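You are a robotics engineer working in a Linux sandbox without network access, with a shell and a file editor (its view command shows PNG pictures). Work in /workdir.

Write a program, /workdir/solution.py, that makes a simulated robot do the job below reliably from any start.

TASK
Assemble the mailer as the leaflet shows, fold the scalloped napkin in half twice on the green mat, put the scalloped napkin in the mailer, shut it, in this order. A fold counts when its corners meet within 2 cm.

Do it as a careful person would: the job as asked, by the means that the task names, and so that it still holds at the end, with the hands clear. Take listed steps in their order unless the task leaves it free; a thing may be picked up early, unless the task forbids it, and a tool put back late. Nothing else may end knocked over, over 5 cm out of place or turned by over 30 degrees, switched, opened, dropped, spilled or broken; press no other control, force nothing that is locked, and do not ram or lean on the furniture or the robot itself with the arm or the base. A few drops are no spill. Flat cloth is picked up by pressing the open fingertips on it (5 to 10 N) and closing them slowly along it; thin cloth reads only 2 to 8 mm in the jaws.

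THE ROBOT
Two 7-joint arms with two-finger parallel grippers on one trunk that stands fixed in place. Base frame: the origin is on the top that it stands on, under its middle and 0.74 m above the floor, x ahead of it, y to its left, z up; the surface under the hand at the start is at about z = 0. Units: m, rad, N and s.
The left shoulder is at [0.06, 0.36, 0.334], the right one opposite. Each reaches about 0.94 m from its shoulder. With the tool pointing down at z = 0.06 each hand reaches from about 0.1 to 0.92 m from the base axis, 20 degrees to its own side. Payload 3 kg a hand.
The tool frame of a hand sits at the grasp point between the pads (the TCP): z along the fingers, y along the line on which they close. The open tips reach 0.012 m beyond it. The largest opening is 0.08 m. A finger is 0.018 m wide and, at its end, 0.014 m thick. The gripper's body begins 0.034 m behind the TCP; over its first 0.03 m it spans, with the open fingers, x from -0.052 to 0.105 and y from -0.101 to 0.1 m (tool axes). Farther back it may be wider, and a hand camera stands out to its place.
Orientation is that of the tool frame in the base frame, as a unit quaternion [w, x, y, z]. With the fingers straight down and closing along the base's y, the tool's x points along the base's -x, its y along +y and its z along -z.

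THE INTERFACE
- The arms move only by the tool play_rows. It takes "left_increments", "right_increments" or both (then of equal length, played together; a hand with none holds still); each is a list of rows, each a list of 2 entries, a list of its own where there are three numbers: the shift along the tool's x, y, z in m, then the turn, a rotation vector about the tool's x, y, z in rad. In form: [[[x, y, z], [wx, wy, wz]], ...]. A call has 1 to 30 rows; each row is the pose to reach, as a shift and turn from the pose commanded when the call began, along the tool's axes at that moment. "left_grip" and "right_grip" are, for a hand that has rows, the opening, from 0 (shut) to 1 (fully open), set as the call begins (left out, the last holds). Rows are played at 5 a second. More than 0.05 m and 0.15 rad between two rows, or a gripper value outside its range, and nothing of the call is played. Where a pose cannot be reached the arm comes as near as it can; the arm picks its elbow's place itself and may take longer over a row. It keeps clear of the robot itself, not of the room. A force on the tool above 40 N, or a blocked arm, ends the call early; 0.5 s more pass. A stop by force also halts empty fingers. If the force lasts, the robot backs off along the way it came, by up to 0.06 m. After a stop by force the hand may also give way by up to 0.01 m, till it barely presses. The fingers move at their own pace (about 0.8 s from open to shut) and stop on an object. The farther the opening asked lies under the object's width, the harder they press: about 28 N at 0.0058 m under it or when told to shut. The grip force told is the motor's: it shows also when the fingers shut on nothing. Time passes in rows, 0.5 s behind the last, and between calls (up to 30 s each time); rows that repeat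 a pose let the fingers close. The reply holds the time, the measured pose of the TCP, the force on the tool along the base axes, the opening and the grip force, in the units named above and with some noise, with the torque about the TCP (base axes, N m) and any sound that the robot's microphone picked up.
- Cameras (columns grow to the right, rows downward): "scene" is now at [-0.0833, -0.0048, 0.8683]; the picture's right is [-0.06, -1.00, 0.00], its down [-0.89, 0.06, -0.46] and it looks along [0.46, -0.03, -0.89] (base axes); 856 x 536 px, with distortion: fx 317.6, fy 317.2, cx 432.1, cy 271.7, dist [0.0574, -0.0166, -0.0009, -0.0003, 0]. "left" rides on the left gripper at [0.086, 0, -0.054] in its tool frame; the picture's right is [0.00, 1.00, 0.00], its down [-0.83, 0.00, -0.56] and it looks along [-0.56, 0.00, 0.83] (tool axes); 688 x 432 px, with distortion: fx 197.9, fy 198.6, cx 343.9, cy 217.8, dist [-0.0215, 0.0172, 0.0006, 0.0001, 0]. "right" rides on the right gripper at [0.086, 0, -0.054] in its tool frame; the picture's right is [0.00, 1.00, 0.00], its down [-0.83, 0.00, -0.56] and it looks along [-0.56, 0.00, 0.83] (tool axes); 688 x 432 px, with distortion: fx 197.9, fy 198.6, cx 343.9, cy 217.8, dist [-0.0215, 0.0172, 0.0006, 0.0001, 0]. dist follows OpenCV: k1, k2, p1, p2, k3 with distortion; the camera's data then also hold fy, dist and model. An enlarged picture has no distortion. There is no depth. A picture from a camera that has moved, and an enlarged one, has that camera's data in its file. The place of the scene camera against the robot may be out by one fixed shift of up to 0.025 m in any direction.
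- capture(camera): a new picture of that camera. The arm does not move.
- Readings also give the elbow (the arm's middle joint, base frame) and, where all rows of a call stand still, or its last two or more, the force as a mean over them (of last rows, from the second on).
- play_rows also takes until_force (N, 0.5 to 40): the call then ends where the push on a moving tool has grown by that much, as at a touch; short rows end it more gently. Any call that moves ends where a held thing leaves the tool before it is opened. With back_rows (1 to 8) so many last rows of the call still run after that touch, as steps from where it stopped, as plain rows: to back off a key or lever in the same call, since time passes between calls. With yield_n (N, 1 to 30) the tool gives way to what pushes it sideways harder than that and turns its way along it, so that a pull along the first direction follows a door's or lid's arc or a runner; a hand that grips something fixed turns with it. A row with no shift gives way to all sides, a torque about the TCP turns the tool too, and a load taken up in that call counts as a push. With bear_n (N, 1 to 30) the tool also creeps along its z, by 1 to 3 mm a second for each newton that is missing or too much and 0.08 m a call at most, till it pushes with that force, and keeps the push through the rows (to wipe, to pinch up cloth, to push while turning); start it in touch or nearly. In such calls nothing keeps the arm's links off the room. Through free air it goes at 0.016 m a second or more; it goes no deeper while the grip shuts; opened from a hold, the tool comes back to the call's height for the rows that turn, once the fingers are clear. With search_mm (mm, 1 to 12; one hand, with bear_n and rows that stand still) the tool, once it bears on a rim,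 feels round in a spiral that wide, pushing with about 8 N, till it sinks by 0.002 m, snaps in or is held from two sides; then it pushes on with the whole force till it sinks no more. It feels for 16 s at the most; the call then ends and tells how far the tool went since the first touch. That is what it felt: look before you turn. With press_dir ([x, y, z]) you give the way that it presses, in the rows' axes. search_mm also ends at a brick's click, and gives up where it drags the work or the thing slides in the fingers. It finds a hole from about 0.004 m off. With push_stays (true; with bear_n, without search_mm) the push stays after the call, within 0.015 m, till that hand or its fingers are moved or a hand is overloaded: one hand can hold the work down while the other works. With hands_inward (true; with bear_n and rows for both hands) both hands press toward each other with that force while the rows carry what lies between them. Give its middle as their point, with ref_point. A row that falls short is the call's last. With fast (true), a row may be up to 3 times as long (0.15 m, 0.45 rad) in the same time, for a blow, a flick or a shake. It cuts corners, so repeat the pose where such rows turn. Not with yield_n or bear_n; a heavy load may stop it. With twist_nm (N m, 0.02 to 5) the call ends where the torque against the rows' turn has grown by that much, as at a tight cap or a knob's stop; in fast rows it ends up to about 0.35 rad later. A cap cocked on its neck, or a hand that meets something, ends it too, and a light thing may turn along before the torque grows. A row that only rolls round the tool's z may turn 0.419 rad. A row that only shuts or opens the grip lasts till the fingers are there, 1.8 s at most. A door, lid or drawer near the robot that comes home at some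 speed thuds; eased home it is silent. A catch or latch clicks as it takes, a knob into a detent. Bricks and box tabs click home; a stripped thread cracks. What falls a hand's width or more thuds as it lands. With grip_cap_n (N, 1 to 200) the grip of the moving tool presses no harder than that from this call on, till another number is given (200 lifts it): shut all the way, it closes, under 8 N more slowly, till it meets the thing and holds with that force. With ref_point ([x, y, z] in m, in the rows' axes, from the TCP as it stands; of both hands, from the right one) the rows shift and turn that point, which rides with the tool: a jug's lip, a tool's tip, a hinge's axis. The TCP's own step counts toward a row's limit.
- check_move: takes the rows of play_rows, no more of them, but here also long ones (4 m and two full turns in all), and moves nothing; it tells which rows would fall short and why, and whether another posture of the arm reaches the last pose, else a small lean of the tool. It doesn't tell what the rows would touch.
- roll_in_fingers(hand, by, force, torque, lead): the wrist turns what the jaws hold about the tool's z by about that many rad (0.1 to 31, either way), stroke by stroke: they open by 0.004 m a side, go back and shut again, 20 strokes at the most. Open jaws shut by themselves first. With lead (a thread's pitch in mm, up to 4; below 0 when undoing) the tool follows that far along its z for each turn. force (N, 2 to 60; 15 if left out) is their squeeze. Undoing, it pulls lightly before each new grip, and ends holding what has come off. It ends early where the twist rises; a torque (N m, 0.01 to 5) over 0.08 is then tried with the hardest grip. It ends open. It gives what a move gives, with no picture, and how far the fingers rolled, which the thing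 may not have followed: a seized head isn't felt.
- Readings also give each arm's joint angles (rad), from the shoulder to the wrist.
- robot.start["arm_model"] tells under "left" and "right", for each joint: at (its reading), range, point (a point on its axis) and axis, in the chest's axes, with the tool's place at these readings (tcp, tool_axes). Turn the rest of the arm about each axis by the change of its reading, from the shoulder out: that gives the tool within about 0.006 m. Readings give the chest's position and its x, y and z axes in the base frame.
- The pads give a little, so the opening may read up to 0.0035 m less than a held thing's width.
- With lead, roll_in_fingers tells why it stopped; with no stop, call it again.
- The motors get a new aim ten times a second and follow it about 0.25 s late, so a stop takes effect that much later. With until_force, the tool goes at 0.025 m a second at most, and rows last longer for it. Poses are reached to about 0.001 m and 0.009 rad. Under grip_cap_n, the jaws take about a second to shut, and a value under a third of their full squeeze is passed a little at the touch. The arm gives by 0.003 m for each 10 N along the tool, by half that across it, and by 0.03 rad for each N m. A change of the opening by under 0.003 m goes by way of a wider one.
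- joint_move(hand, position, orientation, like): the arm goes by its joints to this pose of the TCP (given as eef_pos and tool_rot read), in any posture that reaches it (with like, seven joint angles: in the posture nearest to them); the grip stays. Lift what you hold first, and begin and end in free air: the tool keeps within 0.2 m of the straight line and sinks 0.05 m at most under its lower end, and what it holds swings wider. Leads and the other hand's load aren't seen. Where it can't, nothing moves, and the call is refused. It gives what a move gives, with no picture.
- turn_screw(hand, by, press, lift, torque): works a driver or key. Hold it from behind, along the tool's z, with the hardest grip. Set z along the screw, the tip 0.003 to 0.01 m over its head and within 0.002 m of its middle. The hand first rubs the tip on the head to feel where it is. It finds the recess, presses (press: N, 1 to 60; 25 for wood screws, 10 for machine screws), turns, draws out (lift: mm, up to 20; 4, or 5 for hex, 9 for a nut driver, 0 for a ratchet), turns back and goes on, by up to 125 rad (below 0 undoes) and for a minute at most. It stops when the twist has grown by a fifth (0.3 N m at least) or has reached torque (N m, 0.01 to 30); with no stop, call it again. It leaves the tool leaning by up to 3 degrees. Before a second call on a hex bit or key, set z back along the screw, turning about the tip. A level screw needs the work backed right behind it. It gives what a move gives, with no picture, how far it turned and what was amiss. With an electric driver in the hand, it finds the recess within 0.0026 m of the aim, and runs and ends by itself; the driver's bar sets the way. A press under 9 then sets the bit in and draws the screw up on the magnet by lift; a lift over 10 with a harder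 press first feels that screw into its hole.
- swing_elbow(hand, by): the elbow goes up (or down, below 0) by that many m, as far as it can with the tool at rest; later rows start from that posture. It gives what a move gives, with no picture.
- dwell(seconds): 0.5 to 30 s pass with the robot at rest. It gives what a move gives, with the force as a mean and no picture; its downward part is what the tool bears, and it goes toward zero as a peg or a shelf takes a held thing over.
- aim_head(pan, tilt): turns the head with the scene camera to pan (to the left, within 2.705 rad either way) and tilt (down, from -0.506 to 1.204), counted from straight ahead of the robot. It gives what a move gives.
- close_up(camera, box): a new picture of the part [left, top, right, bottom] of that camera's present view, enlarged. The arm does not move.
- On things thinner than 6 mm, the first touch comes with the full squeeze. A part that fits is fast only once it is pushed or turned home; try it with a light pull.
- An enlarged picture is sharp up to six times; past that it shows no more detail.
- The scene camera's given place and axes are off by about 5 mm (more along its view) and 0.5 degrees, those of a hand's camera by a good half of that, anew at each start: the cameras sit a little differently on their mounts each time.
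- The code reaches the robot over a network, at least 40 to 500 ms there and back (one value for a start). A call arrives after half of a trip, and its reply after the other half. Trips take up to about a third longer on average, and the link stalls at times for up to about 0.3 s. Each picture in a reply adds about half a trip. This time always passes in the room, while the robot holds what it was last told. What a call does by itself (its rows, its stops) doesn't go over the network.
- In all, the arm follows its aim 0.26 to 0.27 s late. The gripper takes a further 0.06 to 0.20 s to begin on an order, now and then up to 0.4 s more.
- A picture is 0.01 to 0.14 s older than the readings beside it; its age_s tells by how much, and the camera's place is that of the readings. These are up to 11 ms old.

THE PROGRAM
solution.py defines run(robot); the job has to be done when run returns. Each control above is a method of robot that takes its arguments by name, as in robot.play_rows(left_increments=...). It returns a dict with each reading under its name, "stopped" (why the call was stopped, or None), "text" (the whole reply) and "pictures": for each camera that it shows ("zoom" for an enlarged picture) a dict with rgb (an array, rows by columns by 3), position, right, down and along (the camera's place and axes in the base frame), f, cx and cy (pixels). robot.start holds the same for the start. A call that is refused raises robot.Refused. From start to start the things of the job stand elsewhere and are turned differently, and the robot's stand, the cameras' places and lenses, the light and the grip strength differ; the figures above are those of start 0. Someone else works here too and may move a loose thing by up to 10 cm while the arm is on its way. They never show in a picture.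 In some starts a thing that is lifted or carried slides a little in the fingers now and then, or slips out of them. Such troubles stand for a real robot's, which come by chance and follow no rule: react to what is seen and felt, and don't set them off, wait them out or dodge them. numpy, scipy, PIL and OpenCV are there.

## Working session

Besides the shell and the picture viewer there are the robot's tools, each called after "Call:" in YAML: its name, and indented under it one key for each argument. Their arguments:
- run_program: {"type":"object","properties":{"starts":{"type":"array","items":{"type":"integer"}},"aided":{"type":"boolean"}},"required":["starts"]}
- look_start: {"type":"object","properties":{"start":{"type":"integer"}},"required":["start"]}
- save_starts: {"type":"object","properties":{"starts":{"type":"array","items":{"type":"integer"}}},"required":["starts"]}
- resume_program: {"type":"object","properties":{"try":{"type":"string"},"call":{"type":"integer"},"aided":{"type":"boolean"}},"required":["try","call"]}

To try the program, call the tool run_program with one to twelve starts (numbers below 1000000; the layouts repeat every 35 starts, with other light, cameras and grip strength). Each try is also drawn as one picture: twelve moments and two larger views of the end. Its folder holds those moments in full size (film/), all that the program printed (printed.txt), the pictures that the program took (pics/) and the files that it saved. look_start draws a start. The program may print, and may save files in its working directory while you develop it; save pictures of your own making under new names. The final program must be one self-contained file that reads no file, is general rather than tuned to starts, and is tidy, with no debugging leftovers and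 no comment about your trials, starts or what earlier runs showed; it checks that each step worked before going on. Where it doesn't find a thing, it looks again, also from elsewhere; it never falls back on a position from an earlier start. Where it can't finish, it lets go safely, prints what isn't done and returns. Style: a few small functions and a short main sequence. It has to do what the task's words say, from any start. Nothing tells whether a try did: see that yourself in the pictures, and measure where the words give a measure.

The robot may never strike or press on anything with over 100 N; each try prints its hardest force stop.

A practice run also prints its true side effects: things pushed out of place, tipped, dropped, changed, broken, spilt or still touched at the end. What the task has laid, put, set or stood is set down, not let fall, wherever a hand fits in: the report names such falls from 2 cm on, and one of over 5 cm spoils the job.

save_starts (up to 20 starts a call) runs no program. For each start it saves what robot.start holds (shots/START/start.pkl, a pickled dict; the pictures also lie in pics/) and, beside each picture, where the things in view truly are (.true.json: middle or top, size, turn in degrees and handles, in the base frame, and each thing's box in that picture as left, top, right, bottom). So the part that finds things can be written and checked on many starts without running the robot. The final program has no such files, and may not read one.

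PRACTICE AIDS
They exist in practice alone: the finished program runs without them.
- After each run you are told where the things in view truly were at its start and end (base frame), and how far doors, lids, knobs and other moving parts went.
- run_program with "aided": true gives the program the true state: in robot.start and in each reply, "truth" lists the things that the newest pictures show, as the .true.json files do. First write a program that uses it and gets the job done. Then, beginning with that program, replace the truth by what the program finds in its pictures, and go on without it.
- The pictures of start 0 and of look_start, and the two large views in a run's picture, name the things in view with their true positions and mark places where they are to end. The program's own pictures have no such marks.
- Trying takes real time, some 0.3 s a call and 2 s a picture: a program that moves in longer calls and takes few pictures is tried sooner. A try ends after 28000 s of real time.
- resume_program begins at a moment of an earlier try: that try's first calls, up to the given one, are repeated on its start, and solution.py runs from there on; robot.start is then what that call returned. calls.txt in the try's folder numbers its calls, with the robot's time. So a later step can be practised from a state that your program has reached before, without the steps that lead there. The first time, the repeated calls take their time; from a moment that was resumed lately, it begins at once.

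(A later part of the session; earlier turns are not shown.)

Call:
run_program:
  starts: [12,0,21,25,22,4]
  aided: true

```text
start 12: the program crashed; ended at 19 s after 9 calls; force stops 2, the hardest at 44 N; side effects: post napkin is still touched; picture: runs/053_start12/film.png
truly, at the start (base frame, m): mailer middle [0.408, -0.252, 0.002], turned 174.0 degrees; scalloped napkin middle [0.366, 0.179, 0.003], its own corners [[0.237, 0.301, 0.004], [0.243, 0.056, 0.004], [0.49, 0.061, 0.004], [0.484, 0.305, 0.004]], 100% lying open; green mat top [0.37, 0.18, 0.003], turned -90.0 degrees; mailer inside top [0.408, -0.256, 0.003], turned 174.0 degrees; mailer leaflet middle [0.639, 0.206, 0.133], turned -88.0 degrees; mailer left outer wall middle [0.53, -0.265, 0.002], turned to 0.0 degrees (shut 90.0, open 0.0); mailer back wall middle [0.396, -0.362, 0.002], turned to -0.0 degrees (shut 90.0, open 0.0); mailer left wall top middle [0.557, -0.269, 0.002], turned to 0.0 degrees (shut 90.0, open 0.0); mailer front wall middle [0.421, -0.142, 0.002], turned to 0.0 degrees (shut 90.0, open 0.0); mailer left back ear middle [0.529, -0.375, 0.002], turned to 0.0 degrees (shut 90.0, open 0.0); mailer left inner wall middle [0.584, -0.271, 0.002], turned to 0.0 degrees (shut 90.0, open 0.0); mailer left front ear middle [0.553, -0.158, 0.002], turned to -0.0 degrees (shut 90.0, open 0.0); mailer right outer wall middle [0.287, -0.238, 0.002], turned to 0.0 degrees (shut 90.0, open 0.0); mailer right wall top middle [0.259, -0.235, 0.002], turned to 0.0 degrees (shut 90.0, open 0.0); mailer right back ear middle [0.263, -0.346, 0.002], turned to 0.0 degrees (shut 90.0, open 0.0); mailer right front ear middle [0.287, -0.128, 0.002], turned to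 -0.0 degrees (shut 90.0, open 0.0)
truly, at the end (base frame, m): mailer middle [0.408, -0.252, 0.002], turned 174.0 degrees; scalloped napkin middle [0.366, 0.179, 0.003], its own corners [[0.237, 0.3, 0.004], [0.244, 0.056, 0.004], [0.49, 0.061, 0.004], [0.483, 0.306, 0.004]], 100% lying open; green mat top [0.37, 0.18, 0.003], turned -90.0 degrees; mailer inside top [0.408, -0.256, 0.003], turned 174.0 degrees; round seal middle [0.437, 0.475, 0.05], turned -90.0 degrees; teal hemmed napkin middle [0.294, 0.486, 0.002], its own corners [[0.229, 0.543, 0.001], [0.228, 0.538, 0.002], [0.233, 0.539, 0.003], [0.234, 0.541, 0.003]], 27% lying open; seal block middle [0.465, 0.475, 0.025], turned -90.0 degrees; mailer right front ear middle [0.287, -0.128, 0.002], turned to -0.0 degrees (shut 90.0, open 0.0); mailer front wall middle [0.421, -0.142, 0.002], turned to 0.0 degrees (shut 90.0, open 0.0); mailer leaflet middle [0.639, 0.206, 0.133], turned -88.0 degrees; mailer left front ear middle [0.553, -0.158, 0.002], turned to -0.0 degrees (shut 90.0, open 0.0); mailer right outer wall middle [0.287, -0.238, 0.002], turned to 0.0 degrees (shut 90.0, open 0.0); mailer right wall top middle [0.259, -0.235, 0.002], turned to 0.0 degrees (shut 90.0, open 0.0); mailer right inner wall middle [0.233, -0.232, 0.002], turned to 0.0 degrees (shut 90.0, open 0.0); purple hemmed napkin middle [0.454, 0.631, 0.002], its own corners [[0.391, 0.691, 0.001], [0.39, 0.685, 0.002], [0.395, 0.686, 0.003], [0.395, 0.688, 0.003]], 27% lying open; green hemmed napkin middle [0.289, 0.646, 0.002], its own corners [[0.231, 0.71, 0.001], [0.229, 0.704, 0.002], [0.234, 0.705, 0.003], [0.235, 0.707, 0.003]], 27% lying open
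truly, parts that move: mailer left outer wall turns from 90 (shut) to 0 (open) degrees: 0 at the start, 0 to 0 on the way, 0 at the end; mailer back wall turns from 90 (shut) to 0 (open) degrees: -0 at the start, -0 to -0 on the way, -0 at the end; mailer left wall top turns from 90 (shut) to 0 (open) degrees: 0 at the start, 0 to 0 on the way, 0 at the end; mailer front wall turns from 90 (shut) to 0 (open) degrees: 0 at the start, 0 to 0 on the way, 0 at the end; mailer left back ear turns from 90 (shut) to 0 (open) degrees: 0 at the start, 0 to 0 on the way, 0 at the end; mailer left inner wall turns from 90 (shut) to 0 (open) degrees: 0 at the start, 0 to 0 on the way, 0 at the end; mailer left front ear turns from 90 (shut) to 0 (open) degrees: -0 at the start, -0 to -0 on the way, -0 at the end; mailer right outer wall turns from 90 (shut) to 0 (open) degrees: 0 at the start, 0 to 0 on the way, 0 at the end
variant (0.085, 0.035, 'flip', 0.04, 0, 0.05)
#2 6s jm l dq 0.01 
#5 12s jm r dq 0.04 
#8 17s pinch:3 M=(408,-252,2,174,0)
     !! stopped in row 5 (left hand): the force on the tool passed its limit at 44 N (the readings are from after the stop); the commanded pose is now the measured one
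#9 19s pinch:3 L[1,1,2] w35
     !! stopped in row 2 (left hand): the force on the tool passed its limit at 40 N (the readings are from after the stop); the commanded pose is now the measured one
Traceback (most recent call last):
  File "solution.py", line 1003, in run
    drape(r,{'left':tool(mid+off*left,a+90,nod=15+7*(off<.08),point=(.005,0,0)),'right':tool(mid-off*left,a-90,nod=15+7*(off<.08),point=(.005,0,0))},far,w1,7,look=True)
    ~~~~~^^^^^^^^^^^^^^^^^^^^^^^^^^^^^^^^^^^^^^^^^^^^^^^^^^^^^^^^^^^^^^^^^^^^^^^^^^^^^^^^^^^^^^^^^^^^^^^^^^^^^^^^^^^^^^^^^^^^^^^^^^^^^^^^^^^^^^^^^^^^^^^^^^^^^^^^^^^^^^^
  File "solution.py", line 989, in drape
    pinch(r,spots,w,newtons); L=half-w/2
    ~~~~~^^^^^^^^^^^^^^^^^^^
  File "solution.py", line 971, in pinch
    rig.move({h:[shift(z=-.002)@p] for h,p in spots.items()},speed=.01,rest=2)
    ~~~~~~~~^^^^^^^^^^^^^^^^^^^^^^^^^^^^^^^^^^^^^^^^^^^^^^^^^^^^^^^^^^^^^^^^^^
  File "solution.py", line 137, in move
    self.play({hand: poses[first:first + 30] for hand, poses in rows.items()}, grip or {}, options)
    ~~~~~~~~~^^^^^^^^^^^^^^^^^^^^^^^^^^^^^^^^^^^^^^^^^^^^^^^^^^^^^^^^^^^^^^^^^^^^^^^^^^^^^^^^^^^^^^
  File "solution.py", line 163, in play
    self.play({hand: [between(self.aim[hand], meant[hand][row], t) for t in steps] for hand in HANDS}, {}, {}, 0)
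    ~~~~~~~~~^^^^^^^^^^^^^^^^^^^^^^^^^^^^^^^^^^^^^^^^^^^^^^^^^^^^^^^^^^^^^^^^^^^^^^^^^^^^^^^^^^^^^^^^^^^^^^^^^^^^
  File "solution.py", line 158, in play
    raise Failed('a move was stopped: %s' % stopped)
<run_path>.Failed: a move was stopped: stopped in row 2 (left hand): the force on the tool passed its limit at 40 N (the readings are from after the stop); the commanded pose is now the measured one

start 0: the program crashed; ended at 27 s after 14 calls; force stops 3, the hardest at 43 N; side effects: post napkin is still touched; picture: runs/053_start0/film.png
truly, at the start (base frame, m): mailer middle [0.413, -0.335, 0.002], turned 133.0 degrees; scalloped napkin middle [0.366, 0.079, 0.003], its own corners [[0.237, 0.201, 0.004], [0.243, -0.044, 0.004], [0.49, -0.039, 0.004], [0.484, 0.205, 0.004]], 100% lying open; green mat top [0.37, 0.08, 0.003], turned -90.0 degrees; mailer inside top [0.41, -0.338, 0.003], turned 133.0 degrees; mailer leaflet middle [0.647, 0.063, 0.133], turned -90.0 degrees; mailer left outer wall middle [0.497, -0.425, 0.002], turned to 0.0 degrees (shut 90.0, open 0.0); mailer front wall middle [0.494, -0.26, 0.002], turned to 0.0 degrees (shut 90.0, open 0.0); mailer back wall middle [0.332, -0.41, 0.002], turned to -0.0 degrees (shut 90.0, open 0.0); mailer left wall top middle [0.515, -0.445, 0.002], turned to 0.0 degrees (shut 90.0, open 0.0); mailer right outer wall middle [0.33, -0.245, 0.002], turned to 0.0 degrees (shut 90.0, open 0.0); mailer left inner wall middle [0.534, -0.464, 0.002], turned to 0.0 degrees (shut 90.0, open 0.0); mailer left front ear middle [0.584, -0.358, 0.002], turned to -0.0 degrees (shut 90.0, open 0.0); mailer left back ear middle [0.425, -0.507, 0.002], turned to 0.0 degrees (shut 90.0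, open 0.0); mailer right wall top middle [0.311, -0.225, 0.002], turned to 0.0 degrees (shut 90.0, open 0.0); mailer right front ear middle [0.402, -0.163, 0.002], turned to -0.0 degrees (shut 90.0, open 0.0); mailer right back ear middle [0.242, -0.312, 0.002], turned to 0.0 degrees (shut 90.0, open 0.0)
truly, at the end (base frame, m): mailer middle [0.413, -0.335, 0.002], turned 133.0 degrees; scalloped napkin middle [0.365, 0.081, 0.003], its own corners [[0.235, 0.2, 0.004], [0.245, -0.045, 0.004], [0.491, -0.036, 0.004], [0.48, 0.209, 0.004]], 100% lying open; green mat top [0.37, 0.08, 0.003], turned -90.0 degrees; mailer inside top [0.41, -0.338, 0.003], turned 133.0 degrees; mailer right inner wall middle [0.293, -0.206, 0.002], turned to 0.0 degrees (shut 90.0, open 0.0); round seal middle [0.437, 0.375, 0.05], turned -90.0 degrees; mailer right wall top middle [0.311, -0.225, 0.002], turned to 0.0 degrees (shut 90.0, open 0.0); teal hemmed napkin middle [0.294, 0.386, 0.002], its own corners [[0.229, 0.443, 0.001], [0.228, 0.438, 0.002], [0.233, 0.439, 0.003], [0.234, 0.441, 0.003]], 27% lying open; seal block middle [0.465, 0.375, 0.025], turned -90.0 degrees; mailer right outer wall middle [0.33, -0.245, 0.002], turned to 0.0 degrees (shut 90.0, open 0.0); mailer front wall middle [0.494, -0.26, 0.002], turned to 0.0 degrees (shut 90.0, open 0.0); mailer leaflet middle [0.647, 0.063, 0.133], turned -90.0 degrees; mailer right back ear middle [0.242, -0.312, 0.002], turned to 0.0 degrees (shut 90.0, open 0.0); purple hemmed napkin middle [0.454, 0.531, 0.002], its own corners [[0.391, 0.591, 0.001], [0.39, 0.585, 0.002], [0.395, 0.586, 0.003], [0.396, 0.588, 0.003]], 27% lying open; green hemmed napkin middle [0.289, 0.546, 0.002], its own corners [[0.231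, 0.61, 0.001], [0.229, 0.604, 0.002], [0.234, 0.605, 0.003], [0.235, 0.607, 0.003]], 27% lying open; mailer back wall middle [0.332, -0.41, 0.002], turned to -0.0 degrees (shut 90.0, open 0.0)
truly, parts that move: mailer left outer wall turns from 90 (shut) to 0 (open) degrees: 0 at the start, 0 to 0 on the way, 0 at the end; mailer front wall turns from 90 (shut) to 0 (open) degrees: 0 at the start, 0 to 0 on the way, 0 at the end; mailer back wall turns from 90 (shut) to 0 (open) degrees: -0 at the start, -0 to -0 on the way, -0 at the end; mailer left wall top turns from 90 (shut) to 0 (open) degrees: 0 at the start, 0 to 0 on the way, 0 at the end; mailer right outer wall turns from 90 (shut) to 0 (open) degrees: 0 at the start, 0 to 0 on the way, 0 at the end; mailer left inner wall turns from 90 (shut) to 0 (open) degrees: 0 at the start, 0 to 0 on the way, 0 at the end; mailer left front ear turns from 90 (shut) to 0 (open) degrees: -0 at the start, -0 to -0 on the way, -0 at the end; mailer left back ear turns from 90 (shut) to 0 (open) degrees: 0 at the start, 0 to 0 on the way, 0 at the end
ridge', 0.04, 0, 0.08)
#2 6s jm l dq 0.03 
     route spare left -0.002 [0.3617 0.1791 0.0373]
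#5 11s jm r dq 0.02 
#8 16s pinch:3 M=(413,-335,2,133,0) L[2,-2,-5] w30
     !! stopped in row 5 (left hand): the force on the tool passed its limit at 40 N (the readings are from after the stop); the commanded pose is now the measured one
#13 25s pinch:7 R[0,1,1] w30
     !! stopped in row 3 (left hand): the force on the tool passed its limit at 43 N (the readings are from after the stop); the commanded pose is now the measured one
#14 26s pinch:7 L[-1,0,2] w30
     !! stopped in row 3 (left hand): the force on the tool passed its limit at 40 N (the readings are from after the stop); the commanded pose is now the measured one
Traceback (most recent call last):
  File "solution.py", line 1003, in run
    drape(r,{'left':tool(mid+off*left,a+90,nod=15+7*(off<.08),point=(.005,0,0)),'right':tool(mid-off*left,a-90,nod=15+7*(off<.08),point=(.005,0,0))},far,w1,7,look=True)
    ~~~~~^^^^^^^^^^^^^^^^^^^^^^^^^^^^^^^^^^^^^^^^^^^^^^^^^^^^^^^^^^^^^^^^^^^^^^^^^^^^^^^^^^^^^^^^^^^^^^^^^^^^^^^^^^^^^^^^^^^^^^^^^^^^^^^^^^^^^^^^^^^^^^^^^^^^^^^^^^^^^^^
  File "solution.py", line 989, in drape
    pinch(r,spots,w,newtons); L=half-w/2
    ~~~~~^^^^^^^^^^^^^^^^^^^
  File "solution.py", line 975, in pinch
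    rig.move({h:[shift(z=-.0004*np.clip(m,-6,6))@rig.aim[h]] for h,m in miss.items()},rest=2)
    ~~~~~~~~^^^^^^^^^^^^^^^^^^^^^^^^^^^^^^^^^^^^^^^^^^^^^^^^^^^^^^^^^^^^^^^^^^^^^^^^^^^^^^^^^
  File "solution.py", line 137, in move
    self.play({hand: poses[first:first + 30] for hand, poses in rows.items()}, grip or {}, options)
    ~~~~~~~~~^^^^^^^^^^^^^^^^^^^^^^^^^^^^^^^^^^^^^^^^^^^^^^^^^^^^^^^^^^^^^^^^^^^^^^^^^^^^^^^^^^^^^^
  File "solution.py", line 163, in play
    self.play({hand: [between(self.aim[hand], meant[hand][row], t) for t in steps] for hand in HANDS}, {}, {}, 0)
    ~~~~~~~~~^^^^^^^^^^^^^^^^^^^^^^^^^^^^^^^^^^^^^^^^^^^^^^^^^^^^^^^^^^^^^^^^^^^^^^^^^^^^^^^^^^^^^^^^^^^^^^^^^^^^
  File "solution.py", line 158, in play
    raise Failed('a move was stopped: %s' % stopped)
<run_path>.Failed: a move was stopped: stopped in row 3 (left hand): the force on the tool passed its limit at 40 N (the readings are from after the stop); the commanded pose is now the measured one

start 21: the program crashed; ended at 17 s after 9 calls; force stops 2, the hardest at 41 N; side effects: post napkin is still touched; picture: runs/053_start21/film.png
truly, at the start (base frame, m): mailer middle [0.24, -0.337, 0.002], turned 161.0 degrees; scalloped napkin middle [0.366, 0.079, 0.003], its own corners [[0.237, 0.201, 0.004], [0.243, -0.044, 0.004], [0.49, -0.039, 0.004], [0.484, 0.205, 0.004]], 100% lying open; green mat top [0.37, 0.08, 0.003], turned -90.0 degrees; mailer inside top [0.238, -0.341, 0.003], turned 161.0 degrees; mailer left back ear middle [0.331, -0.484, 0.002], turned to 0.0 degrees (shut 90.0, open 0.0); mailer left inner wall middle [0.407, -0.394, 0.002], turned to 0.0 degrees (shut 90.0, open 0.0); mailer left wall top middle [0.381, -0.386, 0.002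], turned to 0.0 degrees (shut 90.0, open 0.0); mailer left outer wall middle [0.355, -0.377, 0.002], turned to 0.0 degrees (shut 90.0, open 0.0); mailer leaflet middle [0.632, 0.108, 0.133], turned -90.0 degrees; mailer left lid wing middle [0.266, -0.584, 0.002], turned to 0.0 degrees (shut 90.0, open 0.0); mailer back wall middle [0.204, -0.442, 0.002], turned to -0.0 degrees (shut 90.0, open 0.0); mailer left front ear middle [0.402, -0.277, 0.002], turned to -0.0 degrees (shut 90.0, open 0.0); mailer lid middle [0.168, -0.545, 0.002], turned to 0.0 degrees (shut 90.0, open 0.0); mailer front wall middle [0.275, -0.233, 0.002], turned to 0.0 degrees (shut 90.0, open 0.0); mailer right outer wall middle [0.124, -0.297, 0.002], turned to 0.0 degrees (shut 90.0, open 0.0); mailer right wall top middle [0.098, -0.289, 0.002], turned to 0.0 degrees (shut 90.0, open 0.0)
truly, at the end (base frame, m): mailer middle [0.24, -0.337, 0.002], turned 161.0 degrees; scalloped napkin middle [0.366, 0.079, 0.003], its own corners [[0.237, 0.2, 0.004], [0.244, -0.044, 0.004], [0.49, -0.039, 0.004], [0.483, 0.206, 0.004]], 100% lying open; green mat top [0.37, 0.08, 0.003], turned -90.0 degrees; mailer inside top [0.238, -0.341, 0.003], turned 161.0 degrees; round seal middle [0.437, 0.375, 0.05], turned -90.0 degrees; seal block middle [0.465, 0.375, 0.025], turned -90.0 degrees; teal hemmed napkin middle [0.294, 0.386, 0.002], its own corners [[0.229, 0.443, 0.001], [0.228, 0.438, 0.002], [0.233, 0.439, 0.003], [0.234, 0.441, 0.003]], 27% lying open; mailer front wall middle [0.275, -0.233, 0.002], turned to 0.0 degrees (shut 90.0, open 0.0); mailer leaflet middle [0.632, 0.108, 0.133], turned -90.0 degrees; mailer left front ear middle [0.402, -0.277, 0.002], turned to -0.0 degrees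 (shut 90.0, open 0.0); mailer right front ear middle [0.148, -0.19, 0.002], turned to -0.0 degrees (shut 90.0, open 0.0); mailer left outer wall middle [0.355, -0.377, 0.002], turned to 0.0 degrees (shut 90.0, open 0.0); mailer right outer wall middle [0.124, -0.297, 0.002], turned to 0.0 degrees (shut 90.0, open 0.0); purple hemmed napkin middle [0.454, 0.531, 0.002], its own corners [[0.391, 0.591, 0.001], [0.39, 0.585, 0.002], [0.395, 0.586, 0.003], [0.396, 0.588, 0.003]], 27% lying open; mailer left wall top middle [0.381, -0.386, 0.002], turned to 0.0 degrees (shut 90.0, open 0.0); mailer right wall top middle [0.098, -0.289, 0.002], turned to 0.0 degrees (shut 90.0, open 0.0)
truly, parts that move: mailer left back ear turns from 90 (shut) to 0 (open) degrees: 0 at the start, 0 to 0 on the way, 0 at the end; mailer left inner wall turns from 90 (shut) to 0 (open) degrees: 0 at the start, 0 to 0 on the way, 0 at the end; mailer left wall top turns from 90 (shut) to 0 (open) degrees: 0 at the start, 0 to 0 on the way, 0 at the end; mailer left outer wall turns from 90 (shut) to 0 (open) degrees: 0 at the start, 0 to 0 on the way, 0 at the end; mailer left lid wing turns from 90 (shut) to 0 (open) degrees: 0 at the start, 0 to 0 on the way, 0 at the end; mailer back wall turns from 90 (shut) to 0 (open) degrees: -0 at the start, -0 to -0 on the way, -0 at the end; mailer left front ear turns from 90 (shut) to 0 (open) degrees: -0 at the start, -0 to -0 on the way, -0 at the end; mailer lid turns from 90 (shut) to 0 (open) degrees: 0 at the start, 0 to 0 on the way, 0 at the end
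variant (0.07, 0.04, 'ridge', 0.06, 0.045, 0.04)
#2 6s jm l dq 0.03 
#5 12s jm r dq 0.07 
#8 15s pinch:3 M=(240,-337,2,161,0) L[0,0,3] w40
     !! stopped in row 5 (left hand): the force on the tool passed its limit at 41 N (the readings are from after the stop); the commanded pose is now the measured one
#9 17s pinch:3 L[-1,0,1] w40
     !! stopped in row 2 (left hand): the force on the tool passed its limit at 40 N (the readings are from after the stop); the commanded pose is now the measured one
Traceback (most recent call last):
  File "solution.py", line 1003, in run
    drape(r,{'left':tool(mid+off*left,a+90,nod=15+7*(off<.08),point=(.005,0,0)),'right':tool(mid-off*left,a-90,nod=15+7*(off<.08),point=(.005,0,0))},far,w1,7,look=True)
    ~~~~~^^^^^^^^^^^^^^^^^^^^^^^^^^^^^^^^^^^^^^^^^^^^^^^^^^^^^^^^^^^^^^^^^^^^^^^^^^^^^^^^^^^^^^^^^^^^^^^^^^^^^^^^^^^^^^^^^^^^^^^^^^^^^^^^^^^^^^^^^^^^^^^^^^^^^^^^^^^^^^^
  File "solution.py", line 989, in drape
    pinch(r,spots,w,newtons); L=half-w/2
    ~~~~~^^^^^^^^^^^^^^^^^^^
  File "solution.py", line 971, in pinch
    rig.move({h:[shift(z=-.002)@p] for h,p in spots.items()},speed=.01,rest=2)
    ~~~~~~~~^^^^^^^^^^^^^^^^^^^^^^^^^^^^^^^^^^^^^^^^^^^^^^^^^^^^^^^^^^^^^^^^^^
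  File "solution.py", line 137, in move
    self.play({hand: poses[first:first + 30] for hand, poses in rows.items()}, grip or {}, options)
    ~~~~~~~~~^^^^^^^^^^^^^^^^^^^^^^^^^^^^^^^^^^^^^^^^^^^^^^^^^^^^^^^^^^^^^^^^^^^^^^^^^^^^^^^^^^^^^^
  File "solution.py", line 163, in play
    self.play({hand: [between(self.aim[hand], meant[hand][row], t) for t in steps] for hand in HANDS}, {}, {}, 0)
    ~~~~~~~~~^^^^^^^^^^^^^^^^^^^^^^^^^^^^^^^^^^^^^^^^^^^^^^^^^^^^^^^^^^^^^^^^^^^^^^^^^^^^^^^^^^^^^^^^^^^^^^^^^^^^
  File "solution.py", line 158, in play
    raise Failed('a move was stopped: %s' % stopped)
<run_path>.Failed: a move was stopped: stopped in row 2 (left hand): the force on the tool passed its limit at 40 N (the readings are from after the stop); the commanded pose is now the measured one

start 25: the program crashed; ended at 21 s after 10 calls; force stops 2, the hardest at 43 N; side effects: post napkin is still touched; picture: runs/053_start25/film.png
truly, at the start (base frame, m): mailer middle [0.304, -0.308, 0.002], turned -160.0 degrees; scalloped napkin middle [0.366, 0.079, 0.003], its own corners [[0.237, 0.201, 0.004], [0.243, -0.044, 0.004], [0.49, -0.039, 0.004], [0.484, 0.205, 0.004]], 100% lying open; green mat top [0.37, 0.08, 0.003], turned -90.0 degrees; mailer inside top [0.305, -0.312, 0.003], turned -160.0 degrees; mailer leaflet middle [0.641, 0.123, 0.133], turned -89.0 degrees; mailer left back ear middle [0.467, -0.365, 0.002], turned to 0.0 degrees (shut 90.0, open 0.0); mailer back wall middle [0.342, -0.412, 0.002], turned to -0.0 degrees (shut 90.0, open 0.0); mailer left outer wall middle [0.419, -0.267, 0.002], turned to 0.0 degrees (shut 90.0, open 0.0); mailer left wall top middle [0.445, -0.257, 0.002], turned to 0.0 degrees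 (shut 90.0, open 0.0); mailer left inner wall middle [0.47, -0.248, 0.002], turned to 0.0 degrees (shut 90.0, open 0.0); mailer left lid wing middle [0.479, -0.484, 0.002], turned to 0.0 degrees (shut 90.0, open 0.0); mailer lid middle [0.379, -0.515, 0.002], turned to 0.0 degrees (shut 90.0, open 0.0); mailer left front ear middle [0.392, -0.16, 0.002], turned to -0.0 degrees (shut 90.0, open 0.0); mailer front wall middle [0.266, -0.205, 0.002], turned to 0.0 degrees (shut 90.0, open 0.0); mailer right back ear middle [0.215, -0.457, 0.002], turned to 0.0 degrees (shut 90.0, open 0.0); mailer right outer wall middle [0.189, -0.35, 0.002], turned to 0.0 degrees (shut 90.0, open 0.0)
truly, at the end (base frame, m): mailer middle [0.304, -0.308, 0.002], turned -160.0 degrees; scalloped napkin middle [0.366, 0.079, 0.003], its own corners [[0.238, 0.2, 0.004], [0.244, -0.044, 0.004], [0.49, -0.04, 0.004], [0.483, 0.205, 0.004]], 100% lying open; green mat top [0.37, 0.08, 0.003], turned -90.0 degrees; mailer inside top [0.305, -0.312, 0.003], turned -160.0 degrees; mailer left front ear middle [0.392, -0.16, 0.002], turned to -0.0 degrees (shut 90.0, open 0.0); mailer front wall middle [0.266, -0.205, 0.002], turned to 0.0 degrees (shut 90.0, open 0.0); round seal middle [0.437, 0.375, 0.05], turned -90.0 degrees; teal hemmed napkin middle [0.294, 0.386, 0.002], its own corners [[0.229, 0.443, 0.001], [0.228, 0.438, 0.002], [0.233, 0.439, 0.003], [0.234, 0.441, 0.003]], 27% lying open; seal block middle [0.465, 0.375, 0.025], turned -90.0 degrees; mailer left wall top middle [0.445, -0.257, 0.002], turned to 0.0 degrees (shut 90.0, open 0.0); mailer left inner wall middle [0.47, -0.248, 0.002], turned to 0.0 degrees (shut 90.0, open 0.0); mailer left outer wall middle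 [0.419, -0.267, 0.002], turned to 0.0 degrees (shut 90.0, open 0.0); mailer leaflet middle [0.641, 0.123, 0.133], turned -89.0 degrees; mailer right front ear middle [0.141, -0.251, 0.002], turned to -0.0 degrees (shut 90.0, open 0.0); mailer left back ear middle [0.467, -0.365, 0.002], turned to 0.0 degrees (shut 90.0, open 0.0); purple hemmed napkin middle [0.454, 0.531, 0.002], its own corners [[0.391, 0.591, 0.001], [0.39, 0.585, 0.002], [0.395, 0.586, 0.003], [0.396, 0.588, 0.003]], 27% lying open
truly, parts that move: mailer left back ear turns from 90 (shut) to 0 (open) degrees: 0 at the start, 0 to 0 on the way, 0 at the end; mailer back wall turns from 90 (shut) to 0 (open) degrees: -0 at the start, -0 to -0 on the way, -0 at the end; mailer left outer wall turns from 90 (shut) to 0 (open) degrees: 0 at the start, 0 to 0 on the way, 0 at the end; mailer left wall top turns from 90 (shut) to 0 (open) degrees: 0 at the start, 0 to 0 on the way, 0 at the end; mailer left inner wall turns from 90 (shut) to 0 (open) degrees: 0 at the start, 0 to 0 on the way, 0 at the end; mailer left lid wing turns from 90 (shut) to 0 (open) degrees: 0 at the start, 0 to 0 on the way, 0 at the end; mailer lid turns from 90 (shut) to 0 (open) degrees: 0 at the start, 0 to 0 on the way, 0 at the end; mailer left front ear turns from 90 (shut) to 0 (open) degrees: -0 at the start, -0 to -0 on the way, -0 at the end
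variant (0.085, 0.025, 'flip', 0.03, -0.045, 0.04)
#2 6s jm l dq 0.07 
#5 12s jm r dq 0.01 
#8 17s pinch:3 M=(304,-308,2,-160,0) L[-2,0,1] w24
     !! stopped in row 5 (left hand): the force on the tool passed its limit at 43 N (the readings are from after the stop); the commanded pose is now the measured one
#10 20s pinch:3 L[-3,1,2] w25
     !! stopped in row 4 (left hand): the force on the tool passed its limit at 40 N (the readings are from after the stop); the commanded pose is now the measured one
Traceback (most recent call last):
  File "solution.py", line 1003, in run
    drape(r,{'left':tool(mid+off*left,a+90,nod=15+7*(off<.08),point=(.005,0,0)),'right':tool(mid-off*left,a-90,nod=15+7*(off<.08),point=(.005,0,0))},far,w1,7,look=True)
    ~~~~~^^^^^^^^^^^^^^^^^^^^^^^^^^^^^^^^^^^^^^^^^^^^^^^^^^^^^^^^^^^^^^^^^^^^^^^^^^^^^^^^^^^^^^^^^^^^^^^^^^^^^^^^^^^^^^^^^^^^^^^^^^^^^^^^^^^^^^^^^^^^^^^^^^^^^^^^^^^^^^^
  File "solution.py", line 989, in drape
    pinch(r,spots,w,newtons); L=half-w/2
    ~~~~~^^^^^^^^^^^^^^^^^^^
  File "solution.py", line 971, in pinch
    rig.move({h:[shift(z=-.002)@p] for h,p in spots.items()},speed=.01,rest=2)
    ~~~~~~~~^^^^^^^^^^^^^^^^^^^^^^^^^^^^^^^^^^^^^^^^^^^^^^^^^^^^^^^^^^^^^^^^^^
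  File "solution.py", line 137, in move
    self.play({hand: poses[first:first + 30] for hand, poses in rows.items()}, grip or {}, options)
    ~~~~~~~~~^^^^^^^^^^^^^^^^^^^^^^^^^^^^^^^^^^^^^^^^^^^^^^^^^^^^^^^^^^^^^^^^^^^^^^^^^^^^^^^^^^^^^^
  File "solution.py", line 164, in play
    self.play({hand: poses[row:] for hand, poses in rows.items()}, grip, options, 0)
    ~~~~~~~~~^^^^^^^^^^^^^^^^^^^^^^^^^^^^^^^^^^^^^^^^^^^^^^^^^^^^^^^^^^^^^^^^^^^^^^^
  File "solution.py", line 158, in play
    raise Failed('a move was stopped: %s' % stopped)
<run_path>.Failed: a move was stopped: stopped in row 4 (left hand): the force on the tool passed its limit at 40 N (the readings are from after the stop); the commanded pose is now the measured one

start 22: the program crashed; ended at 18 s after 9 calls; force stops 2, the hardest at 40 N; side effects: post napkin is still touched; picture: runs/053_start22/film.png
truly, at the start (base frame, m): mailer middle [0.241, -0.179, 0.002], turned -144.0 degrees; scalloped napkin middle [0.366, 0.279, 0.003], its own corners [[0.237, 0.401, 0.004], [0.243, 0.156, 0.004], [0.49, 0.161, 0.004], [0.484, 0.405, 0.004]], 100% lying open; green mat top [0.37, 0.28, 0.003], turned -90.0 degrees; mailer inside top [0.244, -0.182, 0.003], turned -144.0 degrees; mailer leaflet middle [0.637, 0.284, 0.133], turned -89.0 degrees; mailer left back ear middle [0.414, -0.188, 0.002], turned to 0.0 degrees (shut 90.0, open 0.0); mailer left lid wing middle [0.458, -0.299, 0.002], turned to 0.0 degrees (shut 90.0, open 0.0); mailer left inner wall middle [0.384, -0.075, 0.002], turned to 0.0 degrees (shut 90.0, open 0.0); round seal middle [0.437, 0.575, 0.05], turned -90.0 degrees; mailer left wall top middle [0.362, -0.091, 0.002], turned to 0.0 degrees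 (shut 90.0, open 0.0); seal block middle [0.465, 0.575, 0.025], turned -90.0 degrees; mailer left outer wall middle [0.34, -0.107, 0.002], turned to 0.0 degrees (shut 90.0, open 0.0); mailer lid middle [0.371, -0.356, 0.002], turned to 0.0 degrees (shut 90.0, open 0.0); mailer back wall middle [0.306, -0.268, 0.002], turned to -0.0 degrees (shut 90.0, open 0.0); mailer tuck flap middle [0.433, -0.441, 0.002], turned to 0.0 degrees (shut 90.0, open 0.0); mailer left front ear middle [0.285, -0.012, 0.002], turned to -0.0 degrees (shut 90.0, open 0.0)
truly, at the end (base frame, m): mailer middle [0.241, -0.179, 0.002], turned -144.0 degrees; scalloped napkin middle [0.366, 0.278, 0.003], its own corners [[0.237, 0.399, 0.004], [0.244, 0.155, 0.004], [0.491, 0.161, 0.004], [0.483, 0.405, 0.004]], 100% lying open; green mat top [0.37, 0.28, 0.003], turned -90.0 degrees; mailer inside top [0.244, -0.182, 0.003], turned -144.0 degrees; mailer left front ear middle [0.285, -0.012, 0.002], turned to -0.0 degrees (shut 90.0, open 0.0); round seal middle [0.437, 0.575, 0.05], turned -90.0 degrees; teal hemmed napkin middle [0.294, 0.586, 0.002], its own corners [[0.229, 0.643, 0.001], [0.228, 0.638, 0.002], [0.233, 0.639, 0.003], [0.234, 0.641, 0.003]], 27% lying open; seal block middle [0.465, 0.575, 0.025], turned -90.0 degrees; mailer left inner wall middle [0.384, -0.075, 0.002], turned to 0.0 degrees (shut 90.0, open 0.0); mailer leaflet middle [0.637, 0.284, 0.133], turned -89.0 degrees; mailer left wall top middle [0.362, -0.091, 0.002], turned to 0.0 degrees (shut 90.0, open 0.0); mailer left outer wall middle [0.34, -0.107, 0.002], turned to 0.0 degrees (shut 90.0, open 0.0); mailer front wall middle [0.176, -0.09, 0.002], turned to 0.0 degrees (shut 90.0, open 0.0);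 purple hemmed napkin middle [0.454, 0.731, 0.002], its own corners [[0.391, 0.791, 0.001], [0.39, 0.785, 0.002], [0.395, 0.786, 0.003], [0.395, 0.788, 0.003]], 27% lying open; mailer left back ear middle [0.414, -0.188, 0.002], turned to 0.0 degrees (shut 90.0, open 0.0); green hemmed napkin middle [0.289, 0.746, 0.002], its own corners [[0.231, 0.81, 0.001], [0.229, 0.804, 0.002], [0.234, 0.805, 0.003], [0.235, 0.807, 0.003]], 27% lying open
truly, parts that move: mailer left back ear turns from 90 (shut) to 0 (open) degrees: 0 at the start, 0 to 0 on the way, 0 at the end; mailer left lid wing turns from 90 (shut) to 0 (open) degrees: 0 at the start, 0 to 0 on the way, 0 at the end; mailer left inner wall turns from 90 (shut) to 0 (open) degrees: 0 at the start, 0 to 0 on the way, 0 at the end; mailer left wall top turns from 90 (shut) to 0 (open) degrees: 0 at the start, 0 to 0 on the way, 0 at the end; mailer left outer wall turns from 90 (shut) to 0 (open) degrees: 0 at the start, 0 to 0 on the way, 0 at the end; mailer lid turns from 90 (shut) to 0 (open) degrees: 0 at the start, 0 to 0 on the way, 0 at the end; mailer back wall turns from 90 (shut) to 0 (open) degrees: -0 at the start, -0 to -0 on the way, -0 at the end; mailer tuck flap turns from 90 (shut) to 0 (open) degrees: 0 at the start, 0 to 0 on the way, 0 at the end
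variant (0.085, 0.035, 'ridge', 0.03, 0.055, 0.04)
#2 6s jm l dq 0.36 
#5 11s jm r dq 0.01 
#8 15s pinch:3 M=(241,-179,2,-144,0) L[-2,-1,3] w35
     !! stopped in row 4 (left hand): the force on the tool passed its limit at 40 N (the readings are from after the stop); the commanded pose is now the measured one
#9 18s pinch:3
     !! stopped in row 2 (left hand): the force on the tool passed its limit at 40 N (the readings are from after the stop); the commanded pose is now the measured one
Traceback (most recent call last):
  File "solution.py", line 1003, in run
    drape(r,{'left':tool(mid+off*left,a+90,nod=15+7*(off<.08),point=(.005,0,0)),'right':tool(mid-off*left,a-90,nod=15+7*(off<.08),point=(.005,0,0))},far,w1,7,look=True)
    ~~~~~^^^^^^^^^^^^^^^^^^^^^^^^^^^^^^^^^^^^^^^^^^^^^^^^^^^^^^^^^^^^^^^^^^^^^^^^^^^^^^^^^^^^^^^^^^^^^^^^^^^^^^^^^^^^^^^^^^^^^^^^^^^^^^^^^^^^^^^^^^^^^^^^^^^^^^^^^^^^^^^
  File "solution.py", line 989, in drape
    pinch(r,spots,w,newtons); L=half-w/2
    ~~~~~^^^^^^^^^^^^^^^^^^^
  File "solution.py", line 971, in pinch
    rig.move({h:[shift(z=-.002)@p] for h,p in spots.items()},speed=.01,rest=2)
    ~~~~~~~~^^^^^^^^^^^^^^^^^^^^^^^^^^^^^^^^^^^^^^^^^^^^^^^^^^^^^^^^^^^^^^^^^^
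  File "solution.py", line 137, in move
    self.play({hand: poses[first:first + 30] for hand, poses in rows.items()}, grip or {}, options)
    ~~~~~~~~~^^^^^^^^^^^^^^^^^^^^^^^^^^^^^^^^^^^^^^^^^^^^^^^^^^^^^^^^^^^^^^^^^^^^^^^^^^^^^^^^^^^^^^
  File "solution.py", line 163, in play
    self.play({hand: [between(self.aim[hand], meant[hand][row], t) for t in steps] for hand in HANDS}, {}, {}, 0)
    ~~~~~~~~~^^^^^^^^^^^^^^^^^^^^^^^^^^^^^^^^^^^^^^^^^^^^^^^^^^^^^^^^^^^^^^^^^^^^^^^^^^^^^^^^^^^^^^^^^^^^^^^^^^^^
  File "solution.py", line 158, in play
    raise Failed('a move was stopped: %s' % stopped)
<run_path>.Failed: a move was stopped: stopped in row 2 (left hand): the force on the tool passed its limit at 40 N (the readings are from after the stop); the commanded pose is now the measured one

start 4: the program crashed; ended at 17 s after 10 calls; force stops 2, the hardest at 40 N; side effects: post napkin is still touched; picture: runs/053_start4/film.png
truly, at the start (base frame, m): mailer middle [0.274, -0.28, 0.002], turned -156.0 degrees; scalloped napkin middle [0.316, 0.129, 0.003], its own corners [[0.187, 0.251, 0.004], [0.193, 0.006, 0.004], [0.44, 0.011, 0.004], [0.434, 0.255, 0.004]], 100% lying open; green mat top [0.32, 0.13, 0.003], turned -90.0 degrees; mailer inside top [0.275, -0.283, 0.003], turned -156.0 degrees; mailer leaflet middle [0.594, 0.118, 0.133], turned -89.0 degrees; mailer left lid wing middle [0.46, -0.443, 0.002], turned to 0.0 degrees (shut 90.0, open 0.0); mailer left back ear middle [0.44, -0.325, 0.002], turned to 0.0 degrees (shut 90.0, open 0.0); mailer left inner wall middle [0.435, -0.208, 0.002], turned to 0.0 degrees (shut 90.0, open 0.0); mailer left wall top middle [0.411, -0.219, 0.002], turned to 0.0 degrees (shut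 90.0, open 0.0); mailer lid middle [0.362, -0.48, 0.002], turned to 0.0 degrees (shut 90.0, open 0.0); mailer left outer wall middle [0.386, -0.23, 0.002], turned to 0.0 degrees (shut 90.0, open 0.0); mailer back wall middle [0.318, -0.381, 0.002], turned to -0.0 degrees (shut 90.0, open 0.0); mailer tuck flap middle [0.405, -0.577, 0.002], turned to 0.0 degrees (shut 90.0, open 0.0); mailer left front ear middle [0.352, -0.125, 0.002], turned to -0.0 degrees (shut 90.0, open 0.0); mailer right lid wing middle [0.269, -0.528, 0.002], turned to 0.0 degrees (shut 90.0, open 0.0)
truly, at the end (base frame, m): mailer middle [0.274, -0.28, 0.002], turned -156.0 degrees; scalloped napkin middle [0.316, 0.129, 0.003], its own corners [[0.188, 0.251, 0.004], [0.193, 0.007, 0.004], [0.439, 0.01, 0.004], [0.434, 0.255, 0.004]], 100% lying open; green mat top [0.32, 0.13, 0.003], turned -90.0 degrees; mailer inside top [0.275, -0.283, 0.003], turned -156.0 degrees; mailer left front ear middle [0.352, -0.125, 0.002], turned to -0.0 degrees (shut 90.0, open 0.0); round seal middle [0.387, 0.425, 0.05], turned -90.0 degrees; teal hemmed napkin middle [0.244, 0.436, 0.002], its own corners [[0.179, 0.493, 0.001], [0.178, 0.488, 0.002], [0.183, 0.489, 0.003], [0.184, 0.491, 0.003]], 27% lying open; seal block middle [0.415, 0.425, 0.025], turned -90.0 degrees; mailer front wall middle [0.229, -0.179, 0.002], turned to 0.0 degrees (shut 90.0, open 0.0); mailer left inner wall middle [0.435, -0.208, 0.002], turned to 0.0 degrees (shut 90.0, open 0.0); mailer left wall top middle [0.411, -0.219, 0.002], turned to 0.0 degrees (shut 90.0, open 0.0); mailer left outer wall middle [0.386, -0.23, 0.002], turned to 0.0 degrees (shut 90.0, open 0.0); mailer leaflet middle [0.594, 0.118, 0.133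], turned -89.0 degrees; mailer right front ear middle [0.107, -0.234, 0.002], turned to -0.0 degrees (shut 90.0, open 0.0); purple hemmed napkin middle [0.404, 0.581, 0.002], its own corners [[0.341, 0.641, 0.001], [0.34, 0.635, 0.002], [0.345, 0.636, 0.003], [0.345, 0.638, 0.003]], 27% lying open; green hemmed napkin middle [0.239, 0.596, 0.002], its own corners [[0.181, 0.66, 0.001], [0.179, 0.654, 0.002], [0.184, 0.655, 0.003], [0.185, 0.657, 0.003]], 27% lying open
truly, parts that move: mailer left lid wing turns from 90 (shut) to 0 (open) degrees: 0 at the start, 0 to 0 on the way, 0 at the end; mailer left back ear turns from 90 (shut) to 0 (open) degrees: 0 at the start, 0 to 0 on the way, 0 at the end; mailer left inner wall turns from 90 (shut) to 0 (open) degrees: 0 at the start, 0 to 0 on the way, 0 at the end; mailer left wall top turns from 90 (shut) to 0 (open) degrees: 0 at the start, 0 to 0 on the way, 0 at the end; mailer lid turns from 90 (shut) to 0 (open) degrees: 0 at the start, 0 to 0 on the way, 0 at the end; mailer left outer wall turns from 90 (shut) to 0 (open) degrees: 0 at the start, 0 to 0 on the way, 0 at the end; mailer back wall turns from 90 (shut) to 0 (open) degrees: -0 at the start, -0 to -0 on the way, -0 at the end; mailer tuck flap turns from 90 (shut) to 0 (open) degrees: 0 at the start, 0 to 0 on the way, 0 at the end
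variant (0.085, 0.045, 'flip', 0.05, -0.055, 0.05)
#2 6s jm l dq 0.33 
#5 10s jm r dq 0.01 
#8 14s pinch:3 M=(274,-280,2,-156,0) L[-1,0,1] w45 R[0,0,2] w45
     !! stopped in row 5 (left hand): the force on the tool passed its limit at 40 N (the readings are from after the stop); the commanded pose is now the measured one
#10 17s pinch:3 L[-1,0,1] w45
     !! stopped in row 5 (left hand): the force on the tool passed its limit at 40 N (the readings are from after the stop); the commanded pose is now the measured one
Traceback (most recent call last):
  File "solution.py", line 1003, in run
    drape(r,{'left':tool(mid+off*left,a+90,nod=15+7*(off<.08),point=(.005,0,0)),'right':tool(mid-off*left,a-90,nod=15+7*(off<.08),point=(.005,0,0))},far,w1,7,look=True)
    ~~~~~^^^^^^^^^^^^^^^^^^^^^^^^^^^^^^^^^^^^^^^^^^^^^^^^^^^^^^^^^^^^^^^^^^^^^^^^^^^^^^^^^^^^^^^^^^^^^^^^^^^^^^^^^^^^^^^^^^^^^^^^^^^^^^^^^^^^^^^^^^^^^^^^^^^^^^^^^^^^^^^
  File "solution.py", line 989, in drape
    pinch(r,spots,w,newtons); L=half-w/2
    ~~~~~^^^^^^^^^^^^^^^^^^^
  File "solution.py", line 971, in pinch
    rig.move({h:[shift(z=-.002)@p] for h,p in spots.items()},speed=.01,rest=2)
    ~~~~~~~~^^^^^^^^^^^^^^^^^^^^^^^^^^^^^^^^^^^^^^^^^^^^^^^^^^^^^^^^^^^^^^^^^^
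  File "solution.py", line 137, in move
    self.play({hand: poses[first:first + 30] for hand, poses in rows.items()}, grip or {}, options)
    ~~~~~~~~~^^^^^^^^^^^^^^^^^^^^^^^^^^^^^^^^^^^^^^^^^^^^^^^^^^^^^^^^^^^^^^^^^^^^^^^^^^^^^^^^^^^^^^
  File "solution.py", line 164, in play
    self.play({hand: poses[row:] for hand, poses in rows.items()}, grip, options, 0)
    ~~~~~~~~~^^^^^^^^^^^^^^^^^^^^^^^^^^^^^^^^^^^^^^^^^^^^^^^^^^^^^^^^^^^^^^^^^^^^^^^
  File "solution.py", line 158, in play
    raise Failed('a move was stopped: %s' % stopped)
<run_path>.Failed: a move was stopped: stopped in row 5 (left hand): the force on the tool passed its limit at 40 N (the readings are from after the stop); the commanded pose is now the measured one
```

```bash
cd /workdir; python3 - <<'E'
import json
for s in (0,12):
    for l in list(open(f'runs/053_start{s}/joints.jsonl'))[5:]:
        d=json.loads(l); print(d['clock'],*[(h[0],d[h+'_eef_pos'],d[h+'_ft_force'],d[h+'_torque']) for h in('left','right')])
E
ls runs/053_start0/film
```

```text
12.3 ('l', [0.3604, 0.1798, 0.0376], [0.4, -0.2, -0.5], [0.01, 0.0, -0.01]) ('r', [0.3665, -0.0171, 0.0367], [0.0, 0.6, -1.0], [0.04, -0.02, 0.0])
13.5 ('l', [0.3612, 0.1787, 0.0211], [0.0, 0.2, 0.2], [-0.02, 0.02, 0.02]) ('r', [0.3651, -0.0174, 0.0206], [0.0, 0.4, 0.0], [0.0, -0.02, 0.0])
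16.1 ('l', [0.3593, 0.18, 0.0182], [1.9, -1.6, -5.3], [0.11, 0.07, -0.03]) ('r', [0.3658, -0.0169, 0.0182], [-0.2, 0.2, 0.9], [-0.02, -0.05, 0.0])
17.8 ('l', [0.362, 0.1793, 0.019], [-0.1, 0.1, 0.1], [-0.02, 0.04, 0.0]) ('r', [0.366, -0.017, 0.0183], [0.2, 0.7, -0.9], [-0.02, 0.02, -0.04])
19.6 ('l', [0.3607, 0.179, 0.0179], [-9.8, 2.7, 32.7], [0.27, 0.35, 0.02]) ('r', [0.3656, -0.0186, 0.0185], [1.3, 0.1, 1.9], [0.04, 0.01, -0.01])
21.6 ('l', [0.3603, 0.1792, 0.0197], [-0.7, 0.1, 0.9], [0.03, -0.05, -0.05]) ('r', [0.366, -0.0187, 0.0181], [-2.0, 2.1, 8.5], [-0.02, 0.0, 0.0])
23.0 ('l', [0.3601, 0.1794, 0.0183], [0.2, -0.7, 1.4], [0.04, -0.03, 0.0]) ('r', [0.366, -0.0189, 0.0181], [0.4, 2.1, 4.5], [0.1, -0.03, -0.02])
24.8 ('l', [0.3578, 0.1809, 0.0188], [0.0, 0.1, 0.3], [0.02, 0.01, -0.05]) ('r', [0.365, -0.0191, 0.0186], [-0.2, 1.1, 1.2], [-0.06, -0.05, 0.0])
26.5 ('l', [0.3574, 0.181, 0.0196], [-1.4, 0.2, 2.1], [0.04, -0.14, -0.02]) ('r', [0.3654, -0.0188, 0.0184], [-0.7, -0.5, 0.2], [0.04, 0.02, -0.04])
13.2 ('l', [0.3619, 0.2639, 0.038], [0.1, 0.7, -0.3], [0.01, 0.01, 0.01]) ('r', [0.3647, 0.0973, 0.0376], [-0.1, -0.8, -0.1], [-0.03, -0.04, 0.0])
14.7 ('l', [0.3632, 0.2646, 0.0196], [0.1, -0.6, 0.0], [-0.02, 0.0, 0.03]) ('r', [0.3637, 0.0965, 0.0194], [0.6, -0.1, 0.3], [0.0, 0.0, 0.01])
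16.6 ('l', [0.3608, 0.2652, 0.0195], [-1.2, -0.2, 0.4], [0.05, -0.1, 0.03]) ('r', [0.3641, 0.0964, 0.0186], [-0.3, 1.0, 0.1], [0.01, 0.03, 0.0])
18.7 ('l', [0.362, 0.2642, 0.0182], [1.2, 0.7, 1.9], [0.1, 0.01, 0.01]) ('r', [0.3642, 0.0976, 0.0184], [-0.5, 0.4, -1.1], [-0.01, -0.03, 0.01])
00_0s.png
01_0s.png
02_6s.png
03_6s.png
04_11s.png
05_11s.png
06_18s.png
07_18s.png
08_23s.png
09_23s.png
10_27s.png
11_27s.png
```

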